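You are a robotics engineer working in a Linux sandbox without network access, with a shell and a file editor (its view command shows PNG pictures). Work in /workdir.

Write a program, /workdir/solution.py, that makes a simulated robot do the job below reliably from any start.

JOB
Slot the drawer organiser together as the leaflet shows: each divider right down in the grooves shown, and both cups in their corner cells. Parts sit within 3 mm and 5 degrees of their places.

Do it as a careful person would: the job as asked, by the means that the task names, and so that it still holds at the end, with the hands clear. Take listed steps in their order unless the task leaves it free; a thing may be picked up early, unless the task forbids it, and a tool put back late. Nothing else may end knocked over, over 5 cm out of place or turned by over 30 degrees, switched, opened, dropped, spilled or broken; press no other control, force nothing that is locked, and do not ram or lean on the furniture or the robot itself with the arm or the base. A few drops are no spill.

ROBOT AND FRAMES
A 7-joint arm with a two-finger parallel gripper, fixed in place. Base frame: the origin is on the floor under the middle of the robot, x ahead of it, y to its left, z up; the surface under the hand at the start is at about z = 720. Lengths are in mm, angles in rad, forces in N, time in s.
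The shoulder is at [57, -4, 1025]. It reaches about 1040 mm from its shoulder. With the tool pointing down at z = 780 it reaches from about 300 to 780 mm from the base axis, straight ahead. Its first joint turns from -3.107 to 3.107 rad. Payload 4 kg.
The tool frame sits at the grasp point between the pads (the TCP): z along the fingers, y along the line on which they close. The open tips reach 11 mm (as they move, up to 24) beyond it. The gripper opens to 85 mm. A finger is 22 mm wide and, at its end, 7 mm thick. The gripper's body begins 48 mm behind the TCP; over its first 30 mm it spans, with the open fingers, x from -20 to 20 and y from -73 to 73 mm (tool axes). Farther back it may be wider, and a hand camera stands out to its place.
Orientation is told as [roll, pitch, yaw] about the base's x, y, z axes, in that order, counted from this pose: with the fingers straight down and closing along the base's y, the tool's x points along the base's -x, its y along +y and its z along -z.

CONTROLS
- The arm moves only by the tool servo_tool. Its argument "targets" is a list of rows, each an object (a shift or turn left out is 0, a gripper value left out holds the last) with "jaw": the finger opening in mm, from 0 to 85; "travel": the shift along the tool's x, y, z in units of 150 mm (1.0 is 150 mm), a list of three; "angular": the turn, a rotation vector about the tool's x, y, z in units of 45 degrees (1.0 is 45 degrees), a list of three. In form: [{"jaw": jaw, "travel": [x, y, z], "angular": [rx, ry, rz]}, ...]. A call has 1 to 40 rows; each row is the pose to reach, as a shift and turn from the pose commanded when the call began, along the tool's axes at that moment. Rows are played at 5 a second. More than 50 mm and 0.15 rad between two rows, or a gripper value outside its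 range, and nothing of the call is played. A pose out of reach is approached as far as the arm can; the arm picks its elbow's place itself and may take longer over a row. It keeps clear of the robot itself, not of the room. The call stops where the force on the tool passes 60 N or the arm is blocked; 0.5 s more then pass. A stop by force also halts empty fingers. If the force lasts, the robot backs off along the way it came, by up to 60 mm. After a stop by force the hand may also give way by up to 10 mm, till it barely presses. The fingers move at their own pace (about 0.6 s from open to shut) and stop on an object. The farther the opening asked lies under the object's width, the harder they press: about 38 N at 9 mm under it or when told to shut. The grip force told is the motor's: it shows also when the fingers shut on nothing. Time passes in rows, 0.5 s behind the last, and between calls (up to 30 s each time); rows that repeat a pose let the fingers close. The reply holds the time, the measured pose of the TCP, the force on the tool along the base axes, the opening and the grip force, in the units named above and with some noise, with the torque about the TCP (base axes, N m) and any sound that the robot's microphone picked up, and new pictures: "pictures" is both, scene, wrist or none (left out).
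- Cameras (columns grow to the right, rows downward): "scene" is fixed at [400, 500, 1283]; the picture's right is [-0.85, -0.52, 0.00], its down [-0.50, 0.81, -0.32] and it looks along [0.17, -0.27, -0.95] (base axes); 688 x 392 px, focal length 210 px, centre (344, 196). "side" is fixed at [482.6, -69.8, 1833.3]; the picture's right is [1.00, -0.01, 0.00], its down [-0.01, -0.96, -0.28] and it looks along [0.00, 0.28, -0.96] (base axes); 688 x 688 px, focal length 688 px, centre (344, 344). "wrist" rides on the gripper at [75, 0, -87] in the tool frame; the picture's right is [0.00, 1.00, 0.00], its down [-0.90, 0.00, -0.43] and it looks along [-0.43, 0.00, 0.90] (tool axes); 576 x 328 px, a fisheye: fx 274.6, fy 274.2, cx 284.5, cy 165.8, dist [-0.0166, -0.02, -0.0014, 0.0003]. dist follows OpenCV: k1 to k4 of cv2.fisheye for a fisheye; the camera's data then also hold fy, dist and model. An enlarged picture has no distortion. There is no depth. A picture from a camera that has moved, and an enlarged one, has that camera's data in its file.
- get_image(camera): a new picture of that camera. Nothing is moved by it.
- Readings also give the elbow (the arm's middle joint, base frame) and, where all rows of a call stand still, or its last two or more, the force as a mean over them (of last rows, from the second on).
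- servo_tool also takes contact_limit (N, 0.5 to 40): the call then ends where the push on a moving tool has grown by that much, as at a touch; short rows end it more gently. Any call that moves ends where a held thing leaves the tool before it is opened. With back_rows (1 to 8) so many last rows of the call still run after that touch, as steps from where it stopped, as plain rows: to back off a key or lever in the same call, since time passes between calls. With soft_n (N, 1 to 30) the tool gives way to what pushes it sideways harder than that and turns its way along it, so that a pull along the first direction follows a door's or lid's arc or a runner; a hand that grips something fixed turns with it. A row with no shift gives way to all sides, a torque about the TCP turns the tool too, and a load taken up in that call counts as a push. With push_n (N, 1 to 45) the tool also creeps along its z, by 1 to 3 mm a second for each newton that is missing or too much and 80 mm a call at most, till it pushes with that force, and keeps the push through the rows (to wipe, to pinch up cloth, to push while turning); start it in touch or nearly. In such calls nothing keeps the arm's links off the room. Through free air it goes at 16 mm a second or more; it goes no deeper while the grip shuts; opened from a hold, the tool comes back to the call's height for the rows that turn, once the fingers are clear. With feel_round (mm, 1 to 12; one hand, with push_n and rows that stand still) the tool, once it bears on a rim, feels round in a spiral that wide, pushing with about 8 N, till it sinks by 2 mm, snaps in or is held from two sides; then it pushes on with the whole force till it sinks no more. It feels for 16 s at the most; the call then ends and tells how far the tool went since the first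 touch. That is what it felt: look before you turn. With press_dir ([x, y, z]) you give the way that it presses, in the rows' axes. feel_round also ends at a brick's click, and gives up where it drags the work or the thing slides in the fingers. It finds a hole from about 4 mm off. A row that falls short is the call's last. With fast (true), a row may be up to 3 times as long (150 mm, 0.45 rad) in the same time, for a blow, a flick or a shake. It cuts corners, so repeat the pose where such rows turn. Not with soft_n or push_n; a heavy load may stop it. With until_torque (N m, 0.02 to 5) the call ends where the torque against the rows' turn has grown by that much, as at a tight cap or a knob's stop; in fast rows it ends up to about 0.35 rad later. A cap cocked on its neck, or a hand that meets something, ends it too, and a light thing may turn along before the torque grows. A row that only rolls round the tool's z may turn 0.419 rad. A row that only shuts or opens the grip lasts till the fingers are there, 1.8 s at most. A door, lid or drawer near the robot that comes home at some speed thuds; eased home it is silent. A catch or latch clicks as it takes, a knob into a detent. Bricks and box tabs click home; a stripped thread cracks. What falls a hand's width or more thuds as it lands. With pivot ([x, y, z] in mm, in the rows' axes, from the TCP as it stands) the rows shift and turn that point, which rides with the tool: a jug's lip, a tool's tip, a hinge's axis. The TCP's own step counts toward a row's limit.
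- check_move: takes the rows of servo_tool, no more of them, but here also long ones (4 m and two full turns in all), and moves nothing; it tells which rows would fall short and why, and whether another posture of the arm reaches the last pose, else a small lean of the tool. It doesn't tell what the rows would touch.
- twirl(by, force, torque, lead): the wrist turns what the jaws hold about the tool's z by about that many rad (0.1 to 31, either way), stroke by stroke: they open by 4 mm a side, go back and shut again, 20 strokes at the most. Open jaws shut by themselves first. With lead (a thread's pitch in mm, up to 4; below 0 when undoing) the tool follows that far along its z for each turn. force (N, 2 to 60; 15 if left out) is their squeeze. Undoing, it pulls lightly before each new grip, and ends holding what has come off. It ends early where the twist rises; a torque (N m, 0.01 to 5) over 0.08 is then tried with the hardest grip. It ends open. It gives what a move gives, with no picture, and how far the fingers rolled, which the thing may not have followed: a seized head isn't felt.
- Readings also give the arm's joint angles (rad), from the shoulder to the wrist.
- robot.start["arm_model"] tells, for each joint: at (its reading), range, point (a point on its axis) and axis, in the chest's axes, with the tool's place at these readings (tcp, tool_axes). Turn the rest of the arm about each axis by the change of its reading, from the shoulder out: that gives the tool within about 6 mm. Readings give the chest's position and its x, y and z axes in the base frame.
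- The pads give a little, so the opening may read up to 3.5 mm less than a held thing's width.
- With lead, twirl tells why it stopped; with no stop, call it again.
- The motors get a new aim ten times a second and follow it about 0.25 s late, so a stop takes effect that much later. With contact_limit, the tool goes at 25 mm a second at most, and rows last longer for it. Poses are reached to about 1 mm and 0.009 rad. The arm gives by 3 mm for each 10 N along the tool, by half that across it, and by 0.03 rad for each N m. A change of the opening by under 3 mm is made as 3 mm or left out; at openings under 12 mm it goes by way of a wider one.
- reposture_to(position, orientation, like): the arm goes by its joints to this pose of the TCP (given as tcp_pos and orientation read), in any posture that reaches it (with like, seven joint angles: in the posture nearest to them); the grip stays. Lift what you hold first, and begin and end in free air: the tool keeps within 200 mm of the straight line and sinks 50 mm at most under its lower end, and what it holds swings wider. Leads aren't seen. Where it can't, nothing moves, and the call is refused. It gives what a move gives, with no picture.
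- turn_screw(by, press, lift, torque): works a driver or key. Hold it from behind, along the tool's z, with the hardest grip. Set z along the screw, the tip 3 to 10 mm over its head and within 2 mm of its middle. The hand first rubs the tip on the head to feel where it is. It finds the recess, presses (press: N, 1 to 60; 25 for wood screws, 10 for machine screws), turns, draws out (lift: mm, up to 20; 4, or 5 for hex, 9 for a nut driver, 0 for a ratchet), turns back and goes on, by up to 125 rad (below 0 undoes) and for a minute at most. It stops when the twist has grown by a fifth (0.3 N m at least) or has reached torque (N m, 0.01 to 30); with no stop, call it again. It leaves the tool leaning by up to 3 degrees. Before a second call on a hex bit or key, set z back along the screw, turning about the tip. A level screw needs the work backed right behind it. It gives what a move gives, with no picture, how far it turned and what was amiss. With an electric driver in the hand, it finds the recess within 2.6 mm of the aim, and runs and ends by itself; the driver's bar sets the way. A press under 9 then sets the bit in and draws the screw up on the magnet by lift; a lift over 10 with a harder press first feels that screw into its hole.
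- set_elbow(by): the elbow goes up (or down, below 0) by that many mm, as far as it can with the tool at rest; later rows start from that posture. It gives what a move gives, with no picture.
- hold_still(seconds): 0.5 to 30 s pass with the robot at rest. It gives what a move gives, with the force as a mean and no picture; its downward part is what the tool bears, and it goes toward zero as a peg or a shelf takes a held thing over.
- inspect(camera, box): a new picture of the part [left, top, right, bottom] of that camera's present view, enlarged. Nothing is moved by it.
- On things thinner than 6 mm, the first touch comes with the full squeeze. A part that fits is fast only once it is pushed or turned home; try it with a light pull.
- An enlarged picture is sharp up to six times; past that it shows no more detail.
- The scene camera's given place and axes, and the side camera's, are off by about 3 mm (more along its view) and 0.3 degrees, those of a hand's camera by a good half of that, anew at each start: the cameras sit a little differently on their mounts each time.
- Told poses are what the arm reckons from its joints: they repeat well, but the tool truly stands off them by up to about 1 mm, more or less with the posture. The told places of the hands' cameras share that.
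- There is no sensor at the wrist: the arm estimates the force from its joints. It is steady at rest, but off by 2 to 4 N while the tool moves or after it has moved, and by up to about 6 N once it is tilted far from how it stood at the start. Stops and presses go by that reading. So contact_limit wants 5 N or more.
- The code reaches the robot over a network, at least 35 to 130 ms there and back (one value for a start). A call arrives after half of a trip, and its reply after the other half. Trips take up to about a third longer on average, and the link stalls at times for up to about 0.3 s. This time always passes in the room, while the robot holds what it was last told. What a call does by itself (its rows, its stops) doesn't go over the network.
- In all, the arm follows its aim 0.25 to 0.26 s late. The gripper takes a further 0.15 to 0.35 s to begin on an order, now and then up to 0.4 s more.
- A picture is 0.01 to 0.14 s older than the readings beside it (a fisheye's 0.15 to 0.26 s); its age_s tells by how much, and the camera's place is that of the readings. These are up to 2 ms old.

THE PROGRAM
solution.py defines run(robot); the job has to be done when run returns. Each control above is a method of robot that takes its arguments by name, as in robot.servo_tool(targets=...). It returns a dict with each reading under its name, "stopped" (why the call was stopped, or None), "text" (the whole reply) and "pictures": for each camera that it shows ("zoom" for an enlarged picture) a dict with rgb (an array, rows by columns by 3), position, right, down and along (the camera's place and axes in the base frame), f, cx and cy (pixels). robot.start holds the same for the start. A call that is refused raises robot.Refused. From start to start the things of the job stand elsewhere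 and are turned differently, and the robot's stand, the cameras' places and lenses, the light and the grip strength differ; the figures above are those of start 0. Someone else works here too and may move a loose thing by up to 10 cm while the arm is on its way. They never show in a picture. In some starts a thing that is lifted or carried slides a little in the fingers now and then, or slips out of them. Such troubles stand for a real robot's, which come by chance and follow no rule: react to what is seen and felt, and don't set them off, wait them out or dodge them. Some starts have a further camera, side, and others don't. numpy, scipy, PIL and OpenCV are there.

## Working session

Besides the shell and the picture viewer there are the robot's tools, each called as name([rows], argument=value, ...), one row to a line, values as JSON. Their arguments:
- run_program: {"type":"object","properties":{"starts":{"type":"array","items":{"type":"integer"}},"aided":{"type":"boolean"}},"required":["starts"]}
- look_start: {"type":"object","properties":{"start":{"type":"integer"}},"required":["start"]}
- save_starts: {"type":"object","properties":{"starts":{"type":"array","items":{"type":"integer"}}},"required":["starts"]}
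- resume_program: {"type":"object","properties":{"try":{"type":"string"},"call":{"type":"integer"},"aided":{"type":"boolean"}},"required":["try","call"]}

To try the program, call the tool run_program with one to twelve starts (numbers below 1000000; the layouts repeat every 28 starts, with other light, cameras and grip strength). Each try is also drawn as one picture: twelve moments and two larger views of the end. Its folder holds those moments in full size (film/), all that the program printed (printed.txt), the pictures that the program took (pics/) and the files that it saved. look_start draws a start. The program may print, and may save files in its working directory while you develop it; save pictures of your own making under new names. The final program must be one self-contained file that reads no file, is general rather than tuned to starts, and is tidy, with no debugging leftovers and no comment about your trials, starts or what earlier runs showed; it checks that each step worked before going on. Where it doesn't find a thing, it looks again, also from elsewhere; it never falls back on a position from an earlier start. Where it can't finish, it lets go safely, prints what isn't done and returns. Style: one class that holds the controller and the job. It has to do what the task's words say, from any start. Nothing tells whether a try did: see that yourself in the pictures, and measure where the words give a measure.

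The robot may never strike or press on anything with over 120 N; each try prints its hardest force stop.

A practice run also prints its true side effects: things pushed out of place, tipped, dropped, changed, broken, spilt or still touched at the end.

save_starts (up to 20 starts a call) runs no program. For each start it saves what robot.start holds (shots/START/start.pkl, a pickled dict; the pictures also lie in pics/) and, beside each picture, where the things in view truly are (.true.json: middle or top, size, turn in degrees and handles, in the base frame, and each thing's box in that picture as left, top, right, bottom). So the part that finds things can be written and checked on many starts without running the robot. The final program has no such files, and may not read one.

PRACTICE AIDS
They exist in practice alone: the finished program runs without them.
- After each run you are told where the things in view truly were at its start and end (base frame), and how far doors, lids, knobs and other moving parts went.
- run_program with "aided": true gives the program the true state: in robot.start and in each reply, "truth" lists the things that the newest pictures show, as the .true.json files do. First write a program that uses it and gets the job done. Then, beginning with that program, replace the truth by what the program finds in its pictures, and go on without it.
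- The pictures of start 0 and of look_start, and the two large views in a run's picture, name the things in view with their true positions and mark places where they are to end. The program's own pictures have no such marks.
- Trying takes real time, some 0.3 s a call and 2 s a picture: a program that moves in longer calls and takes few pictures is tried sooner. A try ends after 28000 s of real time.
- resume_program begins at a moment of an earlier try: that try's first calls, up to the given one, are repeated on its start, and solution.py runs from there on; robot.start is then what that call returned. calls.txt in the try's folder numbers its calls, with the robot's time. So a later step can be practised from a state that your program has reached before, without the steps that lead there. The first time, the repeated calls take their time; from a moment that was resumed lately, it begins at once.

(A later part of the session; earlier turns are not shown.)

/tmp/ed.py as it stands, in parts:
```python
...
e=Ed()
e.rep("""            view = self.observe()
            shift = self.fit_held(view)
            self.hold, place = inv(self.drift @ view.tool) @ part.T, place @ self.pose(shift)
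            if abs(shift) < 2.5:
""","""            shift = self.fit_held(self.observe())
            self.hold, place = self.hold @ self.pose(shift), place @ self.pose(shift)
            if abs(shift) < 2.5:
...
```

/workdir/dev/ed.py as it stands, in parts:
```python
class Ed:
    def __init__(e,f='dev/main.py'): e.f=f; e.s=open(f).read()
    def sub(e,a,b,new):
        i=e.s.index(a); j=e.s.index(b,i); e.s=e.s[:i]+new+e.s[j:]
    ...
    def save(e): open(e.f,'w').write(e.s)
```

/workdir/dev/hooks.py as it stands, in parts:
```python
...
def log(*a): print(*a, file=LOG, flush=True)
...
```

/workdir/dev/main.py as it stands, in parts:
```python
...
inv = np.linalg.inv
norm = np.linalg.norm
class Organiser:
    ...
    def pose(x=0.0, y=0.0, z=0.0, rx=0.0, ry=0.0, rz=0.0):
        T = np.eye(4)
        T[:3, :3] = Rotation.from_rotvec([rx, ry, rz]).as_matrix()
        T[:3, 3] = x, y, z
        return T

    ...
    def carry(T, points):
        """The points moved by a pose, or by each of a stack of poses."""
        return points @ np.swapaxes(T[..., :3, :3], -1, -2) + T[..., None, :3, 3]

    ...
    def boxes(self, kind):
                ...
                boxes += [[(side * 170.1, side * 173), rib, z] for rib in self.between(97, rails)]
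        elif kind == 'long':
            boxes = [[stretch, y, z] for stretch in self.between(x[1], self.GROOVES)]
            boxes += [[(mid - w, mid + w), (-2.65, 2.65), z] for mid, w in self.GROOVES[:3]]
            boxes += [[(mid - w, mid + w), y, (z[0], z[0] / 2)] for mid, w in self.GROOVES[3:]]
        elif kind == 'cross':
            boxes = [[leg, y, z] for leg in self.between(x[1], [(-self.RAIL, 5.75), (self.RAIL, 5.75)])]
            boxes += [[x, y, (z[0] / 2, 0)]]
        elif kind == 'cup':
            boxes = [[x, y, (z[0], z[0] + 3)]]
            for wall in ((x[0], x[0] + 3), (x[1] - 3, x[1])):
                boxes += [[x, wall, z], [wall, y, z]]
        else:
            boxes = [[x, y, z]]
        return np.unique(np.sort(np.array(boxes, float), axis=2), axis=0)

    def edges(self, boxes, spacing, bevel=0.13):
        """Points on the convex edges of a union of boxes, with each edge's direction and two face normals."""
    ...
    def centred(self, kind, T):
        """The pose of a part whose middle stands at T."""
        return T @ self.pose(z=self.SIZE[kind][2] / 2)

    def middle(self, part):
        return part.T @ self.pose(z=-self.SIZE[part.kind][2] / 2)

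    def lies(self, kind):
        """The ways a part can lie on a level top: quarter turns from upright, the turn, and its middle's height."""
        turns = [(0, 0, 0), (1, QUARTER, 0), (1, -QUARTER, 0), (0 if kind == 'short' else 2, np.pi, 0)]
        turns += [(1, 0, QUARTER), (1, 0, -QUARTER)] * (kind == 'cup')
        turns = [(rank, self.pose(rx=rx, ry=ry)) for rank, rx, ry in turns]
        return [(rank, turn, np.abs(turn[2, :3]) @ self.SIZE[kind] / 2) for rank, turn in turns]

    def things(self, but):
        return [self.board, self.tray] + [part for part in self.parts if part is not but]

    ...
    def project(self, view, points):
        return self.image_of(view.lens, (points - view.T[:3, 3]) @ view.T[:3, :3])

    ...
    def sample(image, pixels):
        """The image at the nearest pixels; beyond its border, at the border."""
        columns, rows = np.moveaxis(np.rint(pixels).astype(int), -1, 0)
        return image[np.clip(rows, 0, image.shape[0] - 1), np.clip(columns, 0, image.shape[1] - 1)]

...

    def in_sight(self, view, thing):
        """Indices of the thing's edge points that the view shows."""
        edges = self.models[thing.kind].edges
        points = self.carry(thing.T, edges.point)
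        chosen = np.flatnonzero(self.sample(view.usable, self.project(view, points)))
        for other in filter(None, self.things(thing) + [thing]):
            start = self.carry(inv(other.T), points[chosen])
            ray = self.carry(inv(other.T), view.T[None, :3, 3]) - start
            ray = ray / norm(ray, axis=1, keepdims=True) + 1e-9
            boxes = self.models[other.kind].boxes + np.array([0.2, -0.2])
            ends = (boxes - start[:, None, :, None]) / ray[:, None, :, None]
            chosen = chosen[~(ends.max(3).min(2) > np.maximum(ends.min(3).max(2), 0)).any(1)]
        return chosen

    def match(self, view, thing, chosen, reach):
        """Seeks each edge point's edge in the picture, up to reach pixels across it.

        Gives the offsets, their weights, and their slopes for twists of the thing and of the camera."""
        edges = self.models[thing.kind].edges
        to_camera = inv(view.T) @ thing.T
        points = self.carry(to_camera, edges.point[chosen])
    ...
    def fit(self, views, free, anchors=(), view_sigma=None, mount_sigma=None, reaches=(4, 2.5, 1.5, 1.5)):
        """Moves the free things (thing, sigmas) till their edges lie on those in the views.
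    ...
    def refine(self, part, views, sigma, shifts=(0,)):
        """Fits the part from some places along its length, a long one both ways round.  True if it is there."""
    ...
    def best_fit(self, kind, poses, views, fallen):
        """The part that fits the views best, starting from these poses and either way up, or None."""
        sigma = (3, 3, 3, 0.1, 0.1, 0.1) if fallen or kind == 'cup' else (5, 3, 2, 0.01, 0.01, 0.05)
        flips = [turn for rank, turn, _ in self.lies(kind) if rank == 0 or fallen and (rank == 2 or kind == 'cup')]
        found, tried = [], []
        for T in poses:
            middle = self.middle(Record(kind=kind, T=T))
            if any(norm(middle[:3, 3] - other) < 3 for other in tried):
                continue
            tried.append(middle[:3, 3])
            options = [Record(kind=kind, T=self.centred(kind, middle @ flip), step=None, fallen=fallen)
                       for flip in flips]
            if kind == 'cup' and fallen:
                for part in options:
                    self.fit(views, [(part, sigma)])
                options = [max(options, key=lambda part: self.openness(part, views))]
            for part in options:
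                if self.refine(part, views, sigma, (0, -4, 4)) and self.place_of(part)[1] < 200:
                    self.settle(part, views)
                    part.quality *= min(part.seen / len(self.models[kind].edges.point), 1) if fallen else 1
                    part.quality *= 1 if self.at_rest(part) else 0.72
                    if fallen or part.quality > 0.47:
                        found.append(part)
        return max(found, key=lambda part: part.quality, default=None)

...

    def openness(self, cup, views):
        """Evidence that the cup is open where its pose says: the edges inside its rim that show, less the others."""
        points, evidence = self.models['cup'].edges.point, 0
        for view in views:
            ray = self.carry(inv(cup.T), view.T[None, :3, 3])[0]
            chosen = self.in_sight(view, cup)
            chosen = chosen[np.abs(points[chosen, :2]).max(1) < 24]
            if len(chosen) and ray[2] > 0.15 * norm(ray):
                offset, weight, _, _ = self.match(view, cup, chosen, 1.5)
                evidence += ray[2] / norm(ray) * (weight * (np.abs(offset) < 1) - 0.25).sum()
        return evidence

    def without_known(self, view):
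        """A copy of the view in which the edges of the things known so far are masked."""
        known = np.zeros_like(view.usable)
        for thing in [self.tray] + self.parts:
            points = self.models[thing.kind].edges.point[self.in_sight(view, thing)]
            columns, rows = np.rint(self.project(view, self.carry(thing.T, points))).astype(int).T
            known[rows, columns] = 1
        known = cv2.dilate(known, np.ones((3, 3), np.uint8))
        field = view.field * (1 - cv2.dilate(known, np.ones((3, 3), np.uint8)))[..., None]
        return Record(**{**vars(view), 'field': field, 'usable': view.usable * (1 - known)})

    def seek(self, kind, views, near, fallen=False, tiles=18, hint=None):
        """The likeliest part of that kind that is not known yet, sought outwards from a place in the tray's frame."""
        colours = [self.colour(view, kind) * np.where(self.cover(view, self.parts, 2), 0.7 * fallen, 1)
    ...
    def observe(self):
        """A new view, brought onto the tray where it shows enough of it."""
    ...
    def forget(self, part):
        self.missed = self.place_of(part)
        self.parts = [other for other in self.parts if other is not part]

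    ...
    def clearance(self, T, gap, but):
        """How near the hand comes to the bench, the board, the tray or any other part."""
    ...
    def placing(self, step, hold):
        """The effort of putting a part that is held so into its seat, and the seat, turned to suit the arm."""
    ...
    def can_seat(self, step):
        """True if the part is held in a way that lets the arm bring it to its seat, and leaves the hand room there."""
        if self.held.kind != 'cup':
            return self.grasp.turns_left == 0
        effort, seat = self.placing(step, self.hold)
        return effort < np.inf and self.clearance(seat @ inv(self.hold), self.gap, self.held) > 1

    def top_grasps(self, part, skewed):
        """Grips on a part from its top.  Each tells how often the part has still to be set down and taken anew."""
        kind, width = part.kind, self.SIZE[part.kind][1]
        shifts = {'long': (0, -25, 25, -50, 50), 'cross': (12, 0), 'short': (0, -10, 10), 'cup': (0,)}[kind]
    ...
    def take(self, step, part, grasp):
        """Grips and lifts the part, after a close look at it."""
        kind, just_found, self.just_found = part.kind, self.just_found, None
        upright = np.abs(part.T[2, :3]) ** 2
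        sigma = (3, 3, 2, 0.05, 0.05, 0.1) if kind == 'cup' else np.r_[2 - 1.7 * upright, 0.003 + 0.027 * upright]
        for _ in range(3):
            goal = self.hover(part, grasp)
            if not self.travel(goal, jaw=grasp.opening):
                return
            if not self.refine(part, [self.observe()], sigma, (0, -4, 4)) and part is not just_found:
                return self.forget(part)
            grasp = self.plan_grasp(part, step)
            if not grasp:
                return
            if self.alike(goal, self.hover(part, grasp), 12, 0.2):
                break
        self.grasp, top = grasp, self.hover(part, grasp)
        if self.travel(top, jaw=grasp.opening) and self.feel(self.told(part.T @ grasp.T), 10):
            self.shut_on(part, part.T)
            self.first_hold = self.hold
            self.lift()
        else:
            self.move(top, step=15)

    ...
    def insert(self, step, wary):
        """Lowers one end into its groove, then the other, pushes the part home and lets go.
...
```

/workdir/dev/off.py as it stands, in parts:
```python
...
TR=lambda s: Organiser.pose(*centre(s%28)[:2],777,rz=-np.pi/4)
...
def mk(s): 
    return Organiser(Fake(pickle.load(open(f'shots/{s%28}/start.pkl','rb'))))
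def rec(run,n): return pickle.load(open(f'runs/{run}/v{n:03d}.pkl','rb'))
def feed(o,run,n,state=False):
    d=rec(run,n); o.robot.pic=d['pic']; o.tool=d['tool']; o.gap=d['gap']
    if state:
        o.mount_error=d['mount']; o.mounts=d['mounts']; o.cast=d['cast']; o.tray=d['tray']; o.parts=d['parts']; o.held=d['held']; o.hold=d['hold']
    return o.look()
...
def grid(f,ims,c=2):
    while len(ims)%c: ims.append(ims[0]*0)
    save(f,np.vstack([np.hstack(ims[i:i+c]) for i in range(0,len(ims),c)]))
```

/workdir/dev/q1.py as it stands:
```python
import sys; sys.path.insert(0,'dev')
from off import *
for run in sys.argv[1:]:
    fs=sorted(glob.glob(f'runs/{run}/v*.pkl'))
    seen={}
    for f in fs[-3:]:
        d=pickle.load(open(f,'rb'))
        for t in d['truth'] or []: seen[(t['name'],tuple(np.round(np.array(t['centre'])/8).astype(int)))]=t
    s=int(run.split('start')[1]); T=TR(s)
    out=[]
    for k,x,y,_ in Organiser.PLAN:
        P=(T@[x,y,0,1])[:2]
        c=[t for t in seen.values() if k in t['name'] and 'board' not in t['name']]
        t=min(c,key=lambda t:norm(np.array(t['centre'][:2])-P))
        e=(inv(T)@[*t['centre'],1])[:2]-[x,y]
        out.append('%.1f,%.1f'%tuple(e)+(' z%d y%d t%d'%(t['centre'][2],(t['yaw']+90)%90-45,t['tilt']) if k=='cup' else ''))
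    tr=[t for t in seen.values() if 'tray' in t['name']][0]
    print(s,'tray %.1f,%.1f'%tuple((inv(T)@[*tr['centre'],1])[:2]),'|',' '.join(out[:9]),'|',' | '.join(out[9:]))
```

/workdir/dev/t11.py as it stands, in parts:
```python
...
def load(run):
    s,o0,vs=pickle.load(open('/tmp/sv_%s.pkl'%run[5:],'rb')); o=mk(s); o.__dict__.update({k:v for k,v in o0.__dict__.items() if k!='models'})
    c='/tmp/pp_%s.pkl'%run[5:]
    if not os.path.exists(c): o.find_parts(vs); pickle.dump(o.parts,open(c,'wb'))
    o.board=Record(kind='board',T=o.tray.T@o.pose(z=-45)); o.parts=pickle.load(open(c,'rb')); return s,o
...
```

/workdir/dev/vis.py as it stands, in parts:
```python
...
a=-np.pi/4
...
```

```bash
cd /workdir && export OMP_NUM_THREADS=1 OPENBLAS_NUM_THREADS=1; python3 dev/q1.py $(ls runs | grep ^024); grep -n -A12 "insert ('short', -60, 66.2" runs/024_start182/log.txt | head -40 | cut -c1-220
```

```text
178 tray 0.5,0.7 | 0.5,1.2 0.5,1.6 0.5,1.4 0.8,1.4 1.0,1.0 1.1,1.0 -0.1,1.0 0.4,1.4 1.0,1.8 | 0.2,2.6 z764 y0 t0 | 1.0,2.3 z764 y0 t0
179 tray 0.2,0.9 | 0.2,1.4 0.9,1.1 0.2,1.6 0.5,1.6 0.7,1.2 0.8,1.2 1.0,1.2 1.5,1.6 0.7,2.0 | 0.7,2.1 z764 y0 t0 | 2.1,2.5 z764 y0 t0
180 tray 1.1,0.5 | 0.4,1.7 1.1,1.4 0.4,1.9 0.7,1.9 0.9,1.5 1.0,1.5 0.5,0.7 0.3,1.9 0.2,1.6 | 1.6,3.1 z764 y0 t0 | 1.6,2.1 z764 y0 t0
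181 tray 0.5,1.2 | -0.2,1.0 -0.2,1.4 0.5,1.9 0.1,1.2 0.3,0.7 0.4,0.7 0.6,0.7 0.4,1.9 0.3,1.6 | 1.7,1.7 z764 y0 t0 | 0.2,2.1 z764 y0 t0
182 tray 0.7,0.9 | 0.7,1.4 0.0,1.1 0.7,1.6 1.0,1.6 -0.3,1.2 -0.1,1.2 0.1,1.2 0.6,1.6 -0.3,2.0 | 0.4,1.4 z764 y0 t0 | 0.4,1.8 z764 y0 t0
183 tray 0.2,0.9 | 0.2,1.4 0.9,1.1 0.2,1.6 0.5,0.2 0.7,1.2 0.8,1.2 1.0,1.2 1.5,1.6 0.7,2.0 | 0.7,2.1 z764 y0 t0 | 0.7,1.1 z764 y0 t0
184 tray -1.1,0.9 | -0.4,0.7 -0.4,1.1 -1.1,0.2 -0.8,1.6 -0.7,1.2 -0.5,1.2 -0.4,1.2 -0.5,0.9 -1.4,1.3 | -0.7,2.1 z764 y0 t0 | -0.7,2.5 z764 y0 t0
185 tray 1.2,0.9 | 0.5,0.7 0.5,1.1 -0.2,1.6 0.1,1.6 1.7,1.2 0.4,1.2 0.6,1.2 0.4,2.3 0.3,2.0 | 1.0,2.8 z764 y0 t0 | 1.0,1.8 z764 y0 t0
186 tray 0.2,0.9 | -0.5,0.7 -0.5,1.1 -0.5,0.9 -0.9,0.2 -0.0,0.5 -0.6,1.2 -0.4,1.2 -0.6,0.9 -0.0,1.3 | -0.8,0.7 z764 y0 t0 | 0.7,1.1 z764 y0 t0
187 tray 0.9,0.7 | 0.9,1.2 0.9,1.6 0.9,1.4 -0.2,1.4 1.4,1.0 0.1,1.0 1.0,1.7 0.8,1.4 0.7,1.1 | 1.4,1.9 z764 y0 t0 | 1.4,2.3 z764 y0 t0
188 tray 0.0,0.7 | 0.0,1.2 0.0,1.6 0.0,1.4 0.3,1.4 0.5,1.0 0.6,1.0 -0.6,1.0 -0.1,1.4 0.5,1.8 | 0.4,1.9 z764 y0 t0 | -0.3,1.6 z764 y0 t0
189 tray 0.9,0.7 | 0.9,1.2 0.2,0.9 0.9,1.4 -0.2,1.4 -0.0,1.0 0.1,1.0 0.3,1.0 0.1,2.1 0.7,1.1 | 1.4,1.9 z764 y0 t180 | 0.7,3.0 z764 y0 t0
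111:insert ('short', -60, 66.2, 1.5707963267948966) call 126
112-  view 39 call 129 tool [-58.8 71.3 74.5 | -6.4 -6.0 -89.98] trayq 0.90/845 drift [0.0 -0.5 0.2 | -0.0 -0.1 -0.00]
113-    fit_held 40 q 1.00 shift -0.6
114-    hold True change [-0.6 -0.4 0.0 | 0.0 -0.0 -0.01] now [-0.1 0.4 3.0 | -0.0 -0.4 0.01]
115-  view 41 call 132 tool [-59.4 71.9 51.4 | -6.6 -6.6 -89.98] trayq 0.90/804 drift [-0.0 -0.5 0.3 | -0.0 -0.1 0.01]
116-    fit_held 42 q 1.00 shift -0.1
117-    hold True change [-0.1 0.0 -0.0 | 0.0 -0.0 0.00] now [-0.1 0.4 3.0 | -0.0 -0.4 0.01]
118-    play 135 45 {'contact_limit': 25} stop: None F [1.6, 2.1, 10.9] gap 6.0 err [1.9 -0.7 -8.2 | 0.1 0.9 -0.17] q 
119-    play 136 5 {} stop: None F [0.0, 1.6, 0.8] gap 6.0 err [-1.6 0.9 7.4 | -0.1 -0.9 -0.11] q [ 0.5  1.  -0.5  1.   0.5  1.2 -0.2]
120-NOINSERT ('short', -60, 66.2) view 42 call 136
121-REGRIP ('short', -60, 66.2) call 136 [-0.1 0.4 3.0 | -0.0 -0.4 0.01]
122-  view 43 call 139 tool [-175.5 -0.5 87.5 | 0.3 0.4 -89.75] trayq 0.86/771 drift [-0.2 -1.1 -0.2 | 0.0 -0.0 0.01]
123-    play 141 14 {'contact_limit': 8} stop: stopped in row 12: the force on the tool F [2.1, 2.5, 2.5] gap 6.0 err [0.1 0.0 -11.4 | -0.1 0.2 0.22] q 
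--
127:insert ('short', -60, 66.2, 1.5707963267948966) call 147
128-  view 46 call 150 tool [-59.5 72.5 74.6 | -6.5 -6.6 -89.65] trayq 0.89/843 drift [-0.2 -0.6 0.4 | -0.0 -0.0 -0.00]
129-    fit_held 47 q 1.00 shift -0.2
130-    hold True change [-0.2 -0.5 0.0 | 0.0 0.0 -0.01] now [0.3 0.5 2.3 | -0.0 -0.2 0.01]
131-  view 48 call 153 tool [-60.1 71.7 51.9 | -6.5 -6.5 -89.64] trayq 0.88/802 drift [0.3 -0.6 0.2 | -0.0 -0.0 0.03]
132-    fit_held 49 q 1.00 shift -0.0
133-    hold True change [-0.0 0.0 -0.0 | 0.0 0.0 0.00] now [0.3 0.5 2.3 | -0.0 -0.2 0.01]
134-    play 156 45 {'contact_limit': 25} stop: None F [-0.4, -1.4, 2.7] gap 6.0 err [-0.5 0.4 -0.7 | 0.1 -0.0 0.31] q 
135-    play 157 9 {'contact_limit': 12} stop: None F [-2.8, -3.0, 7.1] gap 6.0 err [-0.7 0.1 -3.4 | 0.1 -0.0 0.31] q 
136-    home True [-0.56 -0.55 -0.56 -0.55] seat [-60.2 66.4 0.0 | -0.0 -0.0 90.00]
137-    play 158 3 {} stop: None F [0.4, 1.4, 1.4] gap 16.8 err [-0.7 0.1 -3.4 | -0.0 -0.0 0.31] q [ 0.5  1.1 -0.5  1.   0.5  1.1 -0.2]
138-    play 159 8 {} stop: None F [0.0, 0.2, 0.0] gap 16.8 err [1.0 -0.3 2.9 | -0.0 0.0 -0.00] q [ 0.5  1.  -0.5  1.   0.4  1.2 -0.2]
139-  view 50 call 162 tool [-104.8 33.3 99.7 | -0.2 0.3 -89.89] trayq 0.85/1324 drift [-0.5 -0.5 -0.2 | 0.0 -0.0 -0.09]
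```

```bash
cd /workdir && export OMP_NUM_THREADS=1 OPENBLAS_NUM_THREADS=1 && sed -n '/STOP 213/,$p' runs/024_start189/log.txt | grep -v '^    play' | cut -c1-170 | head -70; python3 - <<'E'
import sys; sys.path.insert(0,'dev')
from off import *
T=TR(189)
for n in range(62,84):
    d=rec('024_start189',n)
    print(n,[((inv(T)@[*t['centre'],1])[:3].round().tolist(),t['yaw'],t['tilt']) for t in d['truth'] if 'cup' in t['name']])
E
cat dev/d4.py
```

```text
STOP 213 stopped in row 9: the held thing left the tool; the commanded pose is now the measured one
NOINSERT ('cup', 143.1, 66) view 62 call 213
FORGET cup (-222 99 65 up 0.03 0.01 1.00) view 62 call 213
  view 63 call 216 tool [-221.4 39.6 189.5 | 0.2 0.3 -0.18] trayq 0.90/787 drift [1.0 -0.5 -0.3 | 0.0 0.0 -0.01]
  view 64 call 218 tool [-222.4 98.0 190.3 | -0.2 -0.2 -89.55] trayq 0.79/1252 drift [-0.2 -0.4 -0.8 | 0.0 -0.1 0.01]
  view 65 call 220 tool [-222.6 38.9 190.1 | -0.1 0.2 179.93] trayq 0.86/399 drift [-0.2 0.9 0.2 | -0.1 -0.0 -0.01]
seek cup v65 (-239 173 -25 up 0.98 -0.11 0.16) q 0.88 9s
  view 66 call 223 tool [-238.8 110.3 149.7 | 0.4 0.0 -0.47] trayq 0.82/739 drift [0.8 -0.6 -0.3 | 0.0 0.0 -0.06]
  view 67 call 225 tool [-239.1 109.1 150.1 | -0.2 -0.4 -89.52] trayq 0.87/1062 drift [-0.2 -0.3 -0.4 | 0.0 -0.1 0.02]
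  view 68 call 227 tool [-240.3 111.1 149.7 | -0.2 -0.4 179.73] trayq 0.99/427 drift [-0.2 0.9 -0.0 | -0.0 -0.0 -0.02]
seek cup v68 (-239 172 -25 up 0.98 -0.11 0.16) q 0.89 37s
pick ('cup', 143.1, 66, 0) call 227
    plan cup (-239 172 -25 up 0.98 -0.11 0.16) cost 8.9 left 1 w 52 tilt 37 0s
  view 69 call 229 tool [-253.5 163.3 42.2 | 42.3 14.3 -116.86] trayq 0.89/452 drift [-0.5 0.4 -0.8 | -0.0 -0.0 0.00]
    refine cup True q 0.93/314 col 0.53 [-254.0 151.0 -19.9 | 34.7 -75.9 50.48] 
    plan cup (-239 173 -25 up 0.98 -0.10 0.17) cost 8.9 left 1 w 52 tilt 36 0s
  picked True 51.5 [-15.4 0.0 4.8 | -0.0 43.8 0.00]
  view 70 call 237 tool [-297.3 -98.7 31.8 | -37.0 -32.5 -91.77] trayq 0.96/166 drift [0.3 -0.5 0.3 | 0.0 0.0 -0.01]
    refine cup True q 0.72/215 col 0.77 [-299.7 -113.0 38.7 | 1.0 -0.5 82.71] [-15.5 -0.1 4.7 | 0.3 44.8 0.11]
    hold True change [-0.0 0.1 0.1 | 0.2 -1.0 -0.19] now [-15.5 -0.1 4.7 | 0.3 44.8 0.11]
setdown cup (-300 -114 -18 up 0.00 0.00 1.00) call 241
pick ('cup', 143.1, 66, 0) call 241
  view 71 call 244 tool [-298.7 -114.4 68.5 | 0.2 -0.2 -97.06] trayq 0.99/355 drift [-0.5 -0.2 0.0 | 0.0 -0.0 0.01]
    refine cup True q 0.80/314 col 0.95 [-299.2 -113.3 7.8 | 0.1 0.1 83.58] 
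  picked True 51.5 [-0.4 0.0 8.6 | -0.0 0.1 -0.00]
insert ('cup', 143.1, 66, 0) call 248
  view 72 call 252 tool [150.6 68.3 94.2 | -12.1 0.2 -179.52] trayq 0.85/569 drift [-0.1 0.7 0.1 | -0.0 0.0 -0.02]
    refine cup True q 0.72/261 col 0.93 [148.7 67.9 86.1 | -0.1 7.5 -0.00] [-0.6 -0.3 8.2 | -0.2 0.2 0.11]
    hold True change [-0.3 0.3 0.4 | -0.2 -0.1 -0.11] now [-0.6 -0.3 8.2 | -0.2 0.2 0.11]
  view 73 call 254 tool [151.1 66.1 70.0 | -12.7 -0.2 -179.50] trayq 0.80/531 drift [-0.0 0.9 0.3 | -0.0 -0.0 -0.02]
    refine cup True q 0.75/261 col 0.93 [149.1 65.5 61.7 | -0.4 7.7 0.08] [-0.7 -0.3 8.1 | -0.3 0.4 0.02]
    hold True change [-0.1 0.0 0.1 | -0.1 -0.2 0.09] now [-0.7 -0.3 8.1 | -0.3 0.4 0.02]
    home True [-1.01 -1.03 -0.74 -0.76] seat [143.3 66.3 14.0 | 0.0 0.0 0.00]
  view 74 call 261 tool [99.1 32.7 99.7 | -0.1 0.5 -89.51] trayq 0.90/1222 drift [-0.4 -0.8 -0.3 | 0.0 -0.1 -0.03]
    at_home True q 0.67 col 0.95 [-1.36 -1.6  -1.48 -1.71]
  seated True [-1.36 -1.6  -1.48 -1.71]
pick ('cup', 143.1, -66, 0) call 261
    plan cup (348 85 -18 up -0.00 0.00 1.00) cost 5.7 left 1 w 52 tilt 20 0s
  view 75 call 263 tool [348.2 77.6 51.2 | 16.5 15.2 -92.92] trayq 0.56/352 drift [-0.6 -0.2 -0.8 | 0.0 -0.0 0.03]
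    refine cup True q 0.86/314 col 0.95 [347.4 84.1 9.7 | 0.5 -0.0 -93.55] 
    plan cup (348 84 -17 up -0.01 0.01 1.00) cost 5.6 left 1 w 52 tilt 20 0s
  picked True 51.5 [8.2 0.0 -3.8 | -0.0 -19.9 0.00]
  view 76 call 271 tool [-351.3 -96.1 33.0 | 4.5 19.9 -25.11] trayq 0.90/88 drift [0.0 -0.0 0.0 | -0.0 0.0 0.00]
    refine cup True q 0.75/251 col 0.93 [-356.2 -93.6 38.7 | -0.4 0.5 -25.35] [7.1 0.1 -3.4 | 0.5 -19.9 0.06]
    hold True change [0.9 0.1 -0.8 | -0.5 0.0 0.03] now [7.1 0.1 -3.4 | 0.5 -19.9 0.06]
setdown cup (-358 -95 -18 up 0.00 0.00 1.00) call 275
pick ('cup', 143.1, -66, 0) call 275
  view 77 call 278 tool [-358.0 -94.5 67.6 | 0.3 0.1 -25.75] trayq 0.94/198 drift [0.0 -0.4 -0.0 | 0.0 -0.0 0.00]
    refine cup True q 0.91/314 col 0.95 [-358.4 -95.7 7.9 | 0.1 0.4 -25.54] 
  picked True 51.5 [0.1 0.0 9.6 | -0.0 0.4 0.00]
insert ('cup', 143.1, -66, 0) call 282
  view 78 call 286 tool [143.2 -58.7 91.4 | -6.7 -6.3 -89.83] trayq 0.85/485 drift [-0.0 -0.7 -0.0 | 0.0 -0.0 0.01]
    refine cup True q 0.80/261 col 0.93 [142.4 -60.0 83.0 | -6.7 -5.6 -90.20] [-0.1 -0.1 8.5 | 0.5 0.4 0.31]
    hold True change [0.2 -0.1 1.0 | -0.5 0.0 -0.31] now [-0.1 -0.1 8.5 | 0.5 0.4 0.31]
  view 79 call 288 tool [143.8 -58.0 70.9 | -6.1 -6.7 -89.60] trayq 0.81/431 drift [-0.3 -0.4 -0.0 | 0.0 -0.0 0.03]
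    refine cup True q 0.79/259 col 0.93 [143.3 -59.4 62.5 | -5.9 -6.2 -89.87] [-0.0 -0.2 8.5 | 0.2 0.4 0.21]
    hold True change [-0.0 -0.1 0.0 | 0.2 -0.0 0.10] now [-0.0 -0.2 8.5 | 0.2 0.4 0.21]
    home True [-0.1  -0.06 -0.46 -0.42] seat [143.0 -65.8 14.0 | 0.0 0.0 -90.00]
  view 80 call 296 tool [98.4 -32.6 100.3 | -0.3 -0.6 -89.79] trayq 0.88/715 drift [-0.0 -1.0 -0.1 | 0.1 -0.0 -0.02]
    at_home True q 0.89 col 0.95 [-1.68 -1.67 -1.46 -1.45]
  seated True [-1.68 -1.67 -1.46 -1.45]
  view 81 call 298 tool [-109.9 0.5 129.3 | 0.3 0.1 -89.95] trayq 0.78/1026 drift [-0.1 -0.7 -0.6 | 0.0 -0.0 -0.00]
  view 82 call 300 tool [0.3 -0.6 130.0 | -0.2 0.1 -90.38] trayq 0.78/1015 drift [0.3 -0.7 -0.7 | 0.1 -0.0 0.05]
  view 83 call 302 tool [129.7 0.3 130.0 | -0.1 0.0 -89.86] trayq 0.87/1022 drift [-0.3 -0.9 -0.1 | 0.1 -0.0 0.02]
    at_home True q 0.71 col 0.98 [0.32 0.29 1.21 1.19]
    at_home True q 0.70 col 0.99 [0.42 0.33 0.6  0.51]
    at_home True q 0.85 col 0.98 [0.15 0.14 0.23 0.22]
    at_home True q 0.83 col 0.99 [0.25 0.24 0.53 0.53]
    at_home True q 0.80 col 0.99 [0.26 0.3  0.53 0.57]
    at_home True q 0.86 col 0.99 [0.53 0.54 0.64 0.65]
62 [([-340.0, 110.0, -18.0], 116.0, 0), ([347.0, 86.0, -18.0], -48.0, 0)]
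63 [([-239.0, 173.0, -25.0], 101.0, 99), ([347.0, 86.0, -18.0], -48.0, 0)]
64 [([-239.0, 173.0, -25.0], 101.0, 99), ([347.0, 86.0, -18.0], -48.0, 0)]
65 [([-239.0, 173.0, -25.0], 101.0, 99), ([347.0, 86.0, -18.0], -48.0, 0)]
66 [([-239.0, 173.0, -25.0], 101.0, 99), ([347.0, 86.0, -18.0], -48.0, 0)]
67 [([-239.0, 173.0, -25.0], 101.0, 99), ([347.0, 86.0, -18.0], -48.0, 0)]
68 [([-239.0, 173.0, -25.0], 101.0, 99), ([347.0, 86.0, -18.0], -48.0, 0)]
69 [([-239.0, 173.0, -25.0], 101.0, 99), ([347.0, 86.0, -18.0], -48.0, 0)]
70 [([-300.0, -112.0, 12.0], 128.0, 179), ([347.0, 86.0, -18.0], -48.0, 0)]
71 [([-299.0, -112.0, -18.0], 129.0, 180), ([347.0, 86.0, -18.0], -48.0, 0)]
72 [([146.0, 69.0, 60.0], 45.0, 172), ([347.0, 86.0, -18.0], -48.0, 0)]
73 [([146.0, 66.0, 36.0], 45.0, 172), ([347.0, 86.0, -18.0], -48.0, 0)]
74 [([144.0, 68.0, -13.0], 45.0, 180), ([347.0, 86.0, -18.0], -48.0, 0)]
75 [([144.0, 68.0, -13.0], 45.0, 180), ([347.0, 86.0, -18.0], -48.0, 0)]
76 [([144.0, 68.0, -13.0], 45.0, 180), ([-357.0, -94.0, 13.0], 20.0, 0)]
77 [([144.0, 68.0, -13.0], 45.0, 180), ([-359.0, -95.0, -18.0], 19.0, 0)]
78 [([144.0, 68.0, -13.0], 45.0, 180), ([143.0, -62.0, 57.0], -45.0, 8)]
79 [([144.0, 68.0, -13.0], 45.0, 180), ([144.0, -62.0, 36.0], -45.0, 8)]
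80 [([144.0, 68.0, -13.0], 45.0, 180), ([144.0, -63.0, -13.0], -45.0, 0)]
81 [([144.0, 68.0, -13.0], 45.0, 180), ([144.0, -63.0, -13.0], -45.0, 0)]
82 [([144.0, 68.0, -13.0], 45.0, 180), ([144.0, -63.0, -13.0], -45.0, 0)]
83 [([144.0, 68.0, -13.0], 45.0, 180), ([144.0, -63.0, -13.0], -45.0, 0)]
from off import *
ims=[]
for a in sys.argv[1:]:
    run,ns=a.split(':'); s=int(run.split('start')[1]); o=mk(s)
    for n in map(int,ns.split(',')):
        im=np.asarray(rec(run,n)['pic']['rgb']); ims.append(im[:250,88:488])
grid('/tmp/a.png',ims,3)
```

```bash
cd /workdir && export OMP_NUM_THREADS=1 OPENBLAS_NUM_THREADS=1 && python3 - <<'E'
import sys; sys.path.insert(0,'dev')
from off import *
ims=[np.asarray(rec('024_start189',n)['pic']['rgb']) for n in (63,64,65,66,67,68,69,70,71,74,77,80)]
grid('/tmp/a.png',ims,3)
E
```

```text
(no output)
```

View /tmp/a.png

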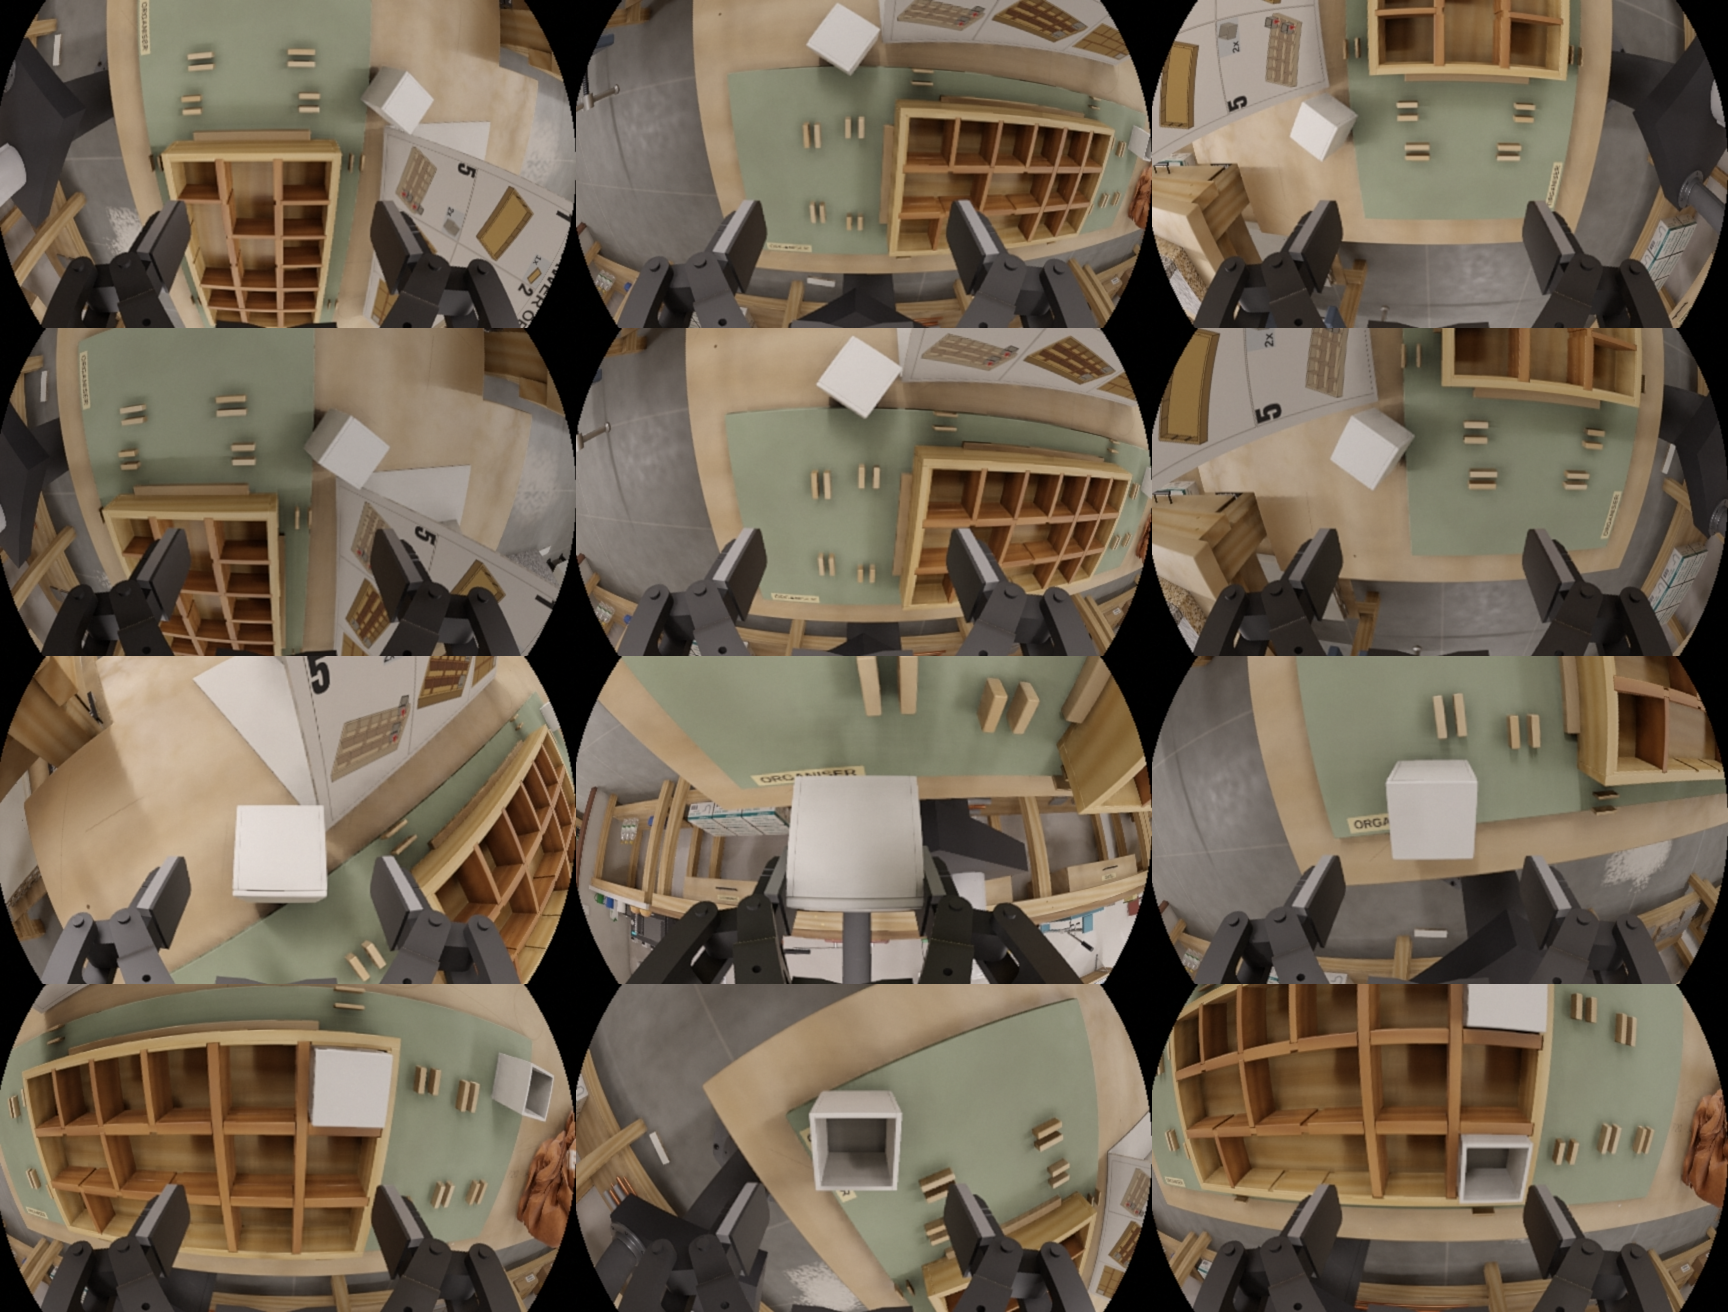

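```bash
cd /workdir && export OMP_NUM_THREADS=1 OPENBLAS_NUM_THREADS=1 && cat > dev/q2.py <<'E'
import sys; sys.path.insert(0,'dev')
from off import *
rows=[]
runs=[r for r in sorted(glob.glob('runs/02[1-4]_*'))][int(sys.argv[1])::2]
g=np.array([(x,y,0) for x in np.linspace(-19,19,9) for y in np.linspace(-19,19,9)])
t=np.linspace(-22,22,12); ring=np.array([p for a in t for s in(-24.5,24.5) for p in((a,s,0),(s,a,0))])
for run in runs:
    run=run[5:]; s=int(run.split('start')[1]); o=mk(s); N=len(glob.glob(f'runs/{run}/v*.pkl'))
    for n in list(range(8,N-25,9))+list(range(max(N-25,8),N+1)):
        d=rec(run,n)
        if d['box'] or not d['truth'] or not d['parts']: continue
        cups=[p for p in d['parts'] if p.kind=='cup']
        v=feed(o,run,n,True); o.board=Record(kind='board',T=o.tray.T@o.pose(z=-45))
        o.fit([v],[],[o.tray],view_sigma=(0.5,0.5,0.5,0.001,0.001,0.001))
        for p in cups:
            if p is o.held: p.T=v.tool@o.hold
            tr=[x for x in d['truth'] if 'cup' in x['name'] and norm(np.array(x['centre'])-o.middle(p)[:3,3])<5]
            if not tr or not o.refine(p,[v],(2,2,2,.03,.03,.03)): continue
            M=o.middle(p)
            for i,(rank,flip,_) in enumerate(o.lies('cup')):
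                F=M@flip@o.pose(z=27 if rank!=1 else 26)
                ray=o.carry(inv(F),v.T[None,:3,3])[0]; c=ray[2]/norm(ray)
                if c<0.1: continue
                q=Record(kind='cup',T=F); ps=o.parts; o.parts=[x for x in ps if x is not p]
                ch=o.in_sight(v,q); o.parts=ps
                P=o.models['cup'].edges.point; top=P[:,2]>-1; share=top[ch].sum()/top.sum()
                L=np.log(v.sharp.mean(2)+4)
                def val(X):
                    px=o.project(v,o.carry(F,X)); return o.sample(L,px)[o.sample(v.usable,px)>0]
                a,b=val(ring),val(g)
                if len(a)<10 or len(b)<10: continue
                rows.append((run,n,rank,tr[0]['tilt'],c,norm(ray),share,np.median(a)-np.median(b),np.median(a)-np.percentile(b,20),np.percentile(b,85)-np.percentile(b,15),np.percentile(a,75)-np.percentile(b,25),p is o.held,F[2,2]))
pickle.dump(rows,open(f'/tmp/open{sys.argv[1]}.pkl','wb'))
E
(python3 dev/q2.py 0 & python3 dev/q2.py 1; wait); python3 - <<'E'
import pickle,numpy as np
np.set_printoptions(suppress=True,linewidth=200,precision=2)
R=pickle.load(open('/tmp/open0.pkl','rb'))+pickle.load(open('/tmp/open1.pkl','rb'))
print(len(R))
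for name,sel in(('open',lambda r:r[3]<30 and r[12]>0.8),('closed',lambda r:(r[3]<30 and r[12]<0.5) or r[3]>150 and r[12]>-0.5)):
  for lo,hi in((.1,.2),(.2,.35),(.35,.6),(.6,1.1)):
    for sh in((0,.7),(.7,2)):
      X=np.array([r[7:11] for r in R if sel(r) and lo<=r[4]<hi and sh[0]<=r[6]<sh[1]])
      if len(X): print(name,lo,sh,len(X),*[np.percentile(X[:,k],[0,2,10,50,90,98,100]) for k in (0,1,2)])
E
```

```text
1354
open 0.1 (0, 0.7) 1 [0.33 0.33 0.33 0.33 0.33 0.33 0.33] [0.48 0.48 0.48 0.48 0.48 0.48 0.48] [0.43 0.43 0.43 0.43 0.43 0.43 0.43]
open 0.2 (0, 0.7) 16 [0.1  0.11 0.14 0.24 0.29 0.36 0.38] [0.13 0.16 0.23 0.35 0.54 0.59 0.59] [0.07 0.08 0.09 0.29 0.45 0.54 0.57]
open 0.2 (0.7, 2) 4 [0.18 0.18 0.18 0.26 0.34 0.34 0.35] [0.27 0.27 0.29 0.38 0.56 0.61 0.63] [0.21 0.21 0.22 0.3  0.46 0.5  0.51]
open 0.35 (0, 0.7) 89 [0.03 0.12 0.24 0.49 0.66 0.82 0.85] [0.13 0.24 0.39 0.69 0.95 1.17 1.42] [0.13 0.2  0.29 0.44 0.68 1.01 1.16]
open 0.35 (0.7, 2) 37 [0.02 0.14 0.31 0.45 0.59 0.76 0.79] [0.12 0.26 0.5  0.65 0.82 0.96 0.97] [0.17 0.23 0.32 0.42 0.49 0.53 0.53]
open 0.6 (0, 0.7) 264 [0.28 0.41 0.51 0.71 1.02 1.17 1.59] [0.45 0.57 0.7  1.04 1.26 1.42 1.87] [0.17 0.2  0.35 0.65 0.84 1.04 1.48]
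open 0.6 (0.7, 2) 161 [0.32 0.41 0.48 0.68 0.98 1.05 1.17] [0.56 0.66 0.79 1.08 1.26 1.39 1.46] [0.19 0.36 0.49 0.69 0.86 0.99 1.06]
closed 0.1 (0, 0.7) 61 [-0.13 -0.13 -0.1  -0.01  0.13  0.21  0.64] [-0.11 -0.09 -0.06  0.02  0.23  0.36  0.74] [0.01 0.03 0.05 0.1  0.3  0.39 0.52]
closed 0.1 (0.7, 2) 17 [-0.27 -0.23 -0.08 -0.02  0.05  0.07  0.07] [-0.1  -0.09 -0.04  0.03  0.11  0.14  0.15] [0.05 0.05 0.07 0.11 0.17 0.29 0.33]
closed 0.2 (0, 0.7) 142 [-0.14 -0.11 -0.07 -0.    0.03  0.06  0.17] [-0.11 -0.07 -0.03  0.05  0.15  0.23  0.24] [0.03 0.04 0.06 0.12 0.45 0.57 0.81]
closed 0.2 (0.7, 2) 25 [-0.05 -0.04 -0.03 -0.    0.03  0.09  0.11] [-0.01 -0.01  0.    0.05  0.13  0.21  0.26] [0.02 0.04 0.07 0.12 0.19 0.28 0.36]
closed 0.35 (0, 0.7) 262 [-0.21 -0.09 -0.06  0.    0.23  0.4   0.64] [-0.08 -0.04  0.    0.09  0.58  0.69  0.77] [0.03 0.06 0.08 0.27 0.65 0.73 0.79]
closed 0.35 (0.7, 2) 18 [-0.13 -0.11 -0.06 -0.02  0.05  0.07  0.07] [-0.06 -0.06 -0.04  0.04  0.18  0.22  0.24] [0.02 0.02 0.02 0.08 0.27 0.37 0.38]
closed 0.6 (0, 0.7) 213 [-0.23 -0.16 -0.08 -0.02  0.37  0.53  0.73] [-0.08 -0.04 -0.    0.05  0.7   0.82  0.94] [0.01 0.02 0.05 0.15 0.81 0.88 0.97]
closed 0.6 (0.7, 2) 17 [-0.05 -0.05 -0.04 -0.02 -0.01  0.01  0.02] [-0.03 -0.03 -0.02  0.01  0.05  0.06  0.06] [0.01 0.01 0.02 0.05 0.14 0.15 0.15]
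```

```bash
cd /workdir && export OMP_NUM_THREADS=1 OPENBLAS_NUM_THREADS=1 && cat > dev/e11.py <<'E'
import sys; sys.path.insert(0,'dev')
from ed import Ed
e=Ed('dev/main.py')
R=e.rep
R('''    def in_sight(self, view, thing):
        """Indices of the thing's edge points that the view shows."""
        edges = self.models[thing.kind].edges
        points = self.carry(thing.T, edges.point)
        chosen = np.flatnonzero(self.sample(view.usable, self.project(view, points)))
        for other in filter(None, self.things(thing) + [thing]):
''','''    def unhidden(self, view, points, things):
        """Indices of the points that the view shows past these things."""
        chosen = np.flatnonzero(self.sample(view.usable, self.project(view, points)))
        for other in filter(None, things):
''')
R('''        return chosen

    def match(''','''        return chosen

    def in_sight(self, view, thing):
        """Indices of the thing's edge points that the view shows."""
        points = self.carry(thing.T, self.models[thing.kind].edges.point)
        return self.unhidden(view, points, self.things(thing) + [thing])

    def match(''')
R('''            if kind == 'cup' and fallen:
                for part in options:
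                    self.fit(views, [(part, sigma)])
                options = [max(options, key=lambda part: self.openness(part, views))]
''','''            if kind == 'cup':
                for part in options:
                    self.fit(views, [(part, sigma)])
                    part.signs = np.array([0.02, 0, 0, 0.01, 0, 0])     # in doubt, one of the two square ends is open
                options = [max(options, key=lambda part: part.quality)]
                self.find_opening(options[0], views)
''')
s=e.s if hasattr(e,'s') else None
e.sub('    def openness(self, cup, views):','    def without_known(','''    def openness(self, cup, views):
        """Evidence that the cup is open where its pose says: an opening is darker than the rim round it."""
        rim, evidence = self.models['cup'].core, 0
        for view in views:
            ray, shades = self.carry(inv(cup.T), view.T[None, :3, 3])[0], []
            for ring in (rim, np.concatenate([share * rim for share in (0.3, 0.55, 0.75)])):
                points = self.carry(cup.T, ring)
                pixels = self.project(view, points[self.unhidden(view, points, self.things(cup))])
                if ray[2] > 0.2 * norm(ray) and len(pixels) > 0.4 * len(ring):
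                    shades.append(np.median(np.log(self.sample(view.sharp, pixels) + 4).mean(1)))
            if len(shades) == 2:
                evidence += ray[2] / norm(ray) * np.clip(shades[0] - shades[1] - 0.16, -0.15, 0.3)
        return evidence

    def find_opening(self, cup, views):
        """Adds what the views show of the cup's six faces to the signs so far; the likeliest becomes its top."""
        middle, flips = self.middle(cup), np.array([flip for _, flip, _ in self.lies('cup')])
        for face, flip in enumerate(flips):
            cup.T = self.centred('cup', middle @ flip)
            cup.signs[face] += self.openness(cup, views)
        best = flips[cup.signs.argmax()]
        cup.T = self.centred('cup', middle @ best)
        cup.signs = cup.signs[((best @ flips)[:, :3, 2] @ flips[:, :3, 2].T).argmax(1)]

''')
R('''        """True if the part is held in a way that lets the arm bring it to its seat, and leaves the hand room there."""
        if self.held.kind != 'cup':
            return self.grasp.turns_left == 0
        effort, seat = self.placing(step, self.hold)
        return effort < np.inf and self.clearance(seat @ inv(self.hold), self.gap, self.held) > 1
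''','''        """True if the part is held in a way that lets the arm bring it to its seat, and leaves the hand room there.

        A cup's opening must have been seen."""
        if self.held.kind != 'cup':
            return self.grasp.turns_left == 0
        effort, seat = self.placing(step, self.hold)
        room = self.clearance(seat @ inv(self.hold), self.gap, self.held)
        return effort < np.inf and room > 1 and self.held.signs[0] > 0.06
''')
R('''            if not self.refine(part, [self.observe()], sigma, (0, -4, 4)) and part is not just_found:
                return self.forget(part)
''','''            view = self.observe()
            if not self.refine(part, [view], sigma, (0, -4, 4)) and part is not just_found:
                return self.forget(part)
            if kind == 'cup':
                self.find_opening(part, [view])
''')
e.save()
E
cat dev/ed.py; python3 dev/e11.py; grep -n "def without_known" dev/main.py; python3 - <<'E'
import sys; sys.path.insert(0,'dev')
from off import *
for run in sorted(glob.glob('runs/02[1-4]*')):
    fs=sorted(glob.glob(f'{run}/v*.pkl')); d=pickle.load(open(fs[-2],'rb'))
    x=[(t['name'][:6],t['tilt']) for t in d['truth'] or [] if t.get('tilt',0)>2 and ('divider' in t['name'] or 'cup' in t['name'])]
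    if x: print(run,x)
E
```

```text
class Ed:
    def __init__(e,f='dev/main.py'): e.f=f; e.s=open(f).read()
    def sub(e,a,b,new):
        i=e.s.index(a); j=e.s.index(b,i); e.s=e.s[:i]+new+e.s[j:]
    def rep(e,a,b):
        assert e.s.count(a)==1,(a,e.s.count(a)); e.s=e.s.replace(a,b)
    def save(e): open(e.f,'w').write(e.s)
807:    def without_known(self, view):
runs/021_start163 [('square', 180), ('short ', 180)]
runs/021_start164 [('square', 88), ('square', 90)]
runs/021_start165 [('short ', 180)]
runs/021_start169 [('square', 180)]
runs/021_start170 [('long d', 143), ('square', 13)]
runs/021_start171 [('short ', 180)]
runs/022_start164 [('cross ', 83), ('square', 35)]
runs/022_start170 [('square', 12), ('short ', 180)]
runs/022_start171 [('short ', 90)]
runs/022_start172 [('short ', 180)]
runs/022_start173 [('short ', 180)]
runs/022_start174 [('square', 15)]
runs/024_start189 [('square', 180)]
```

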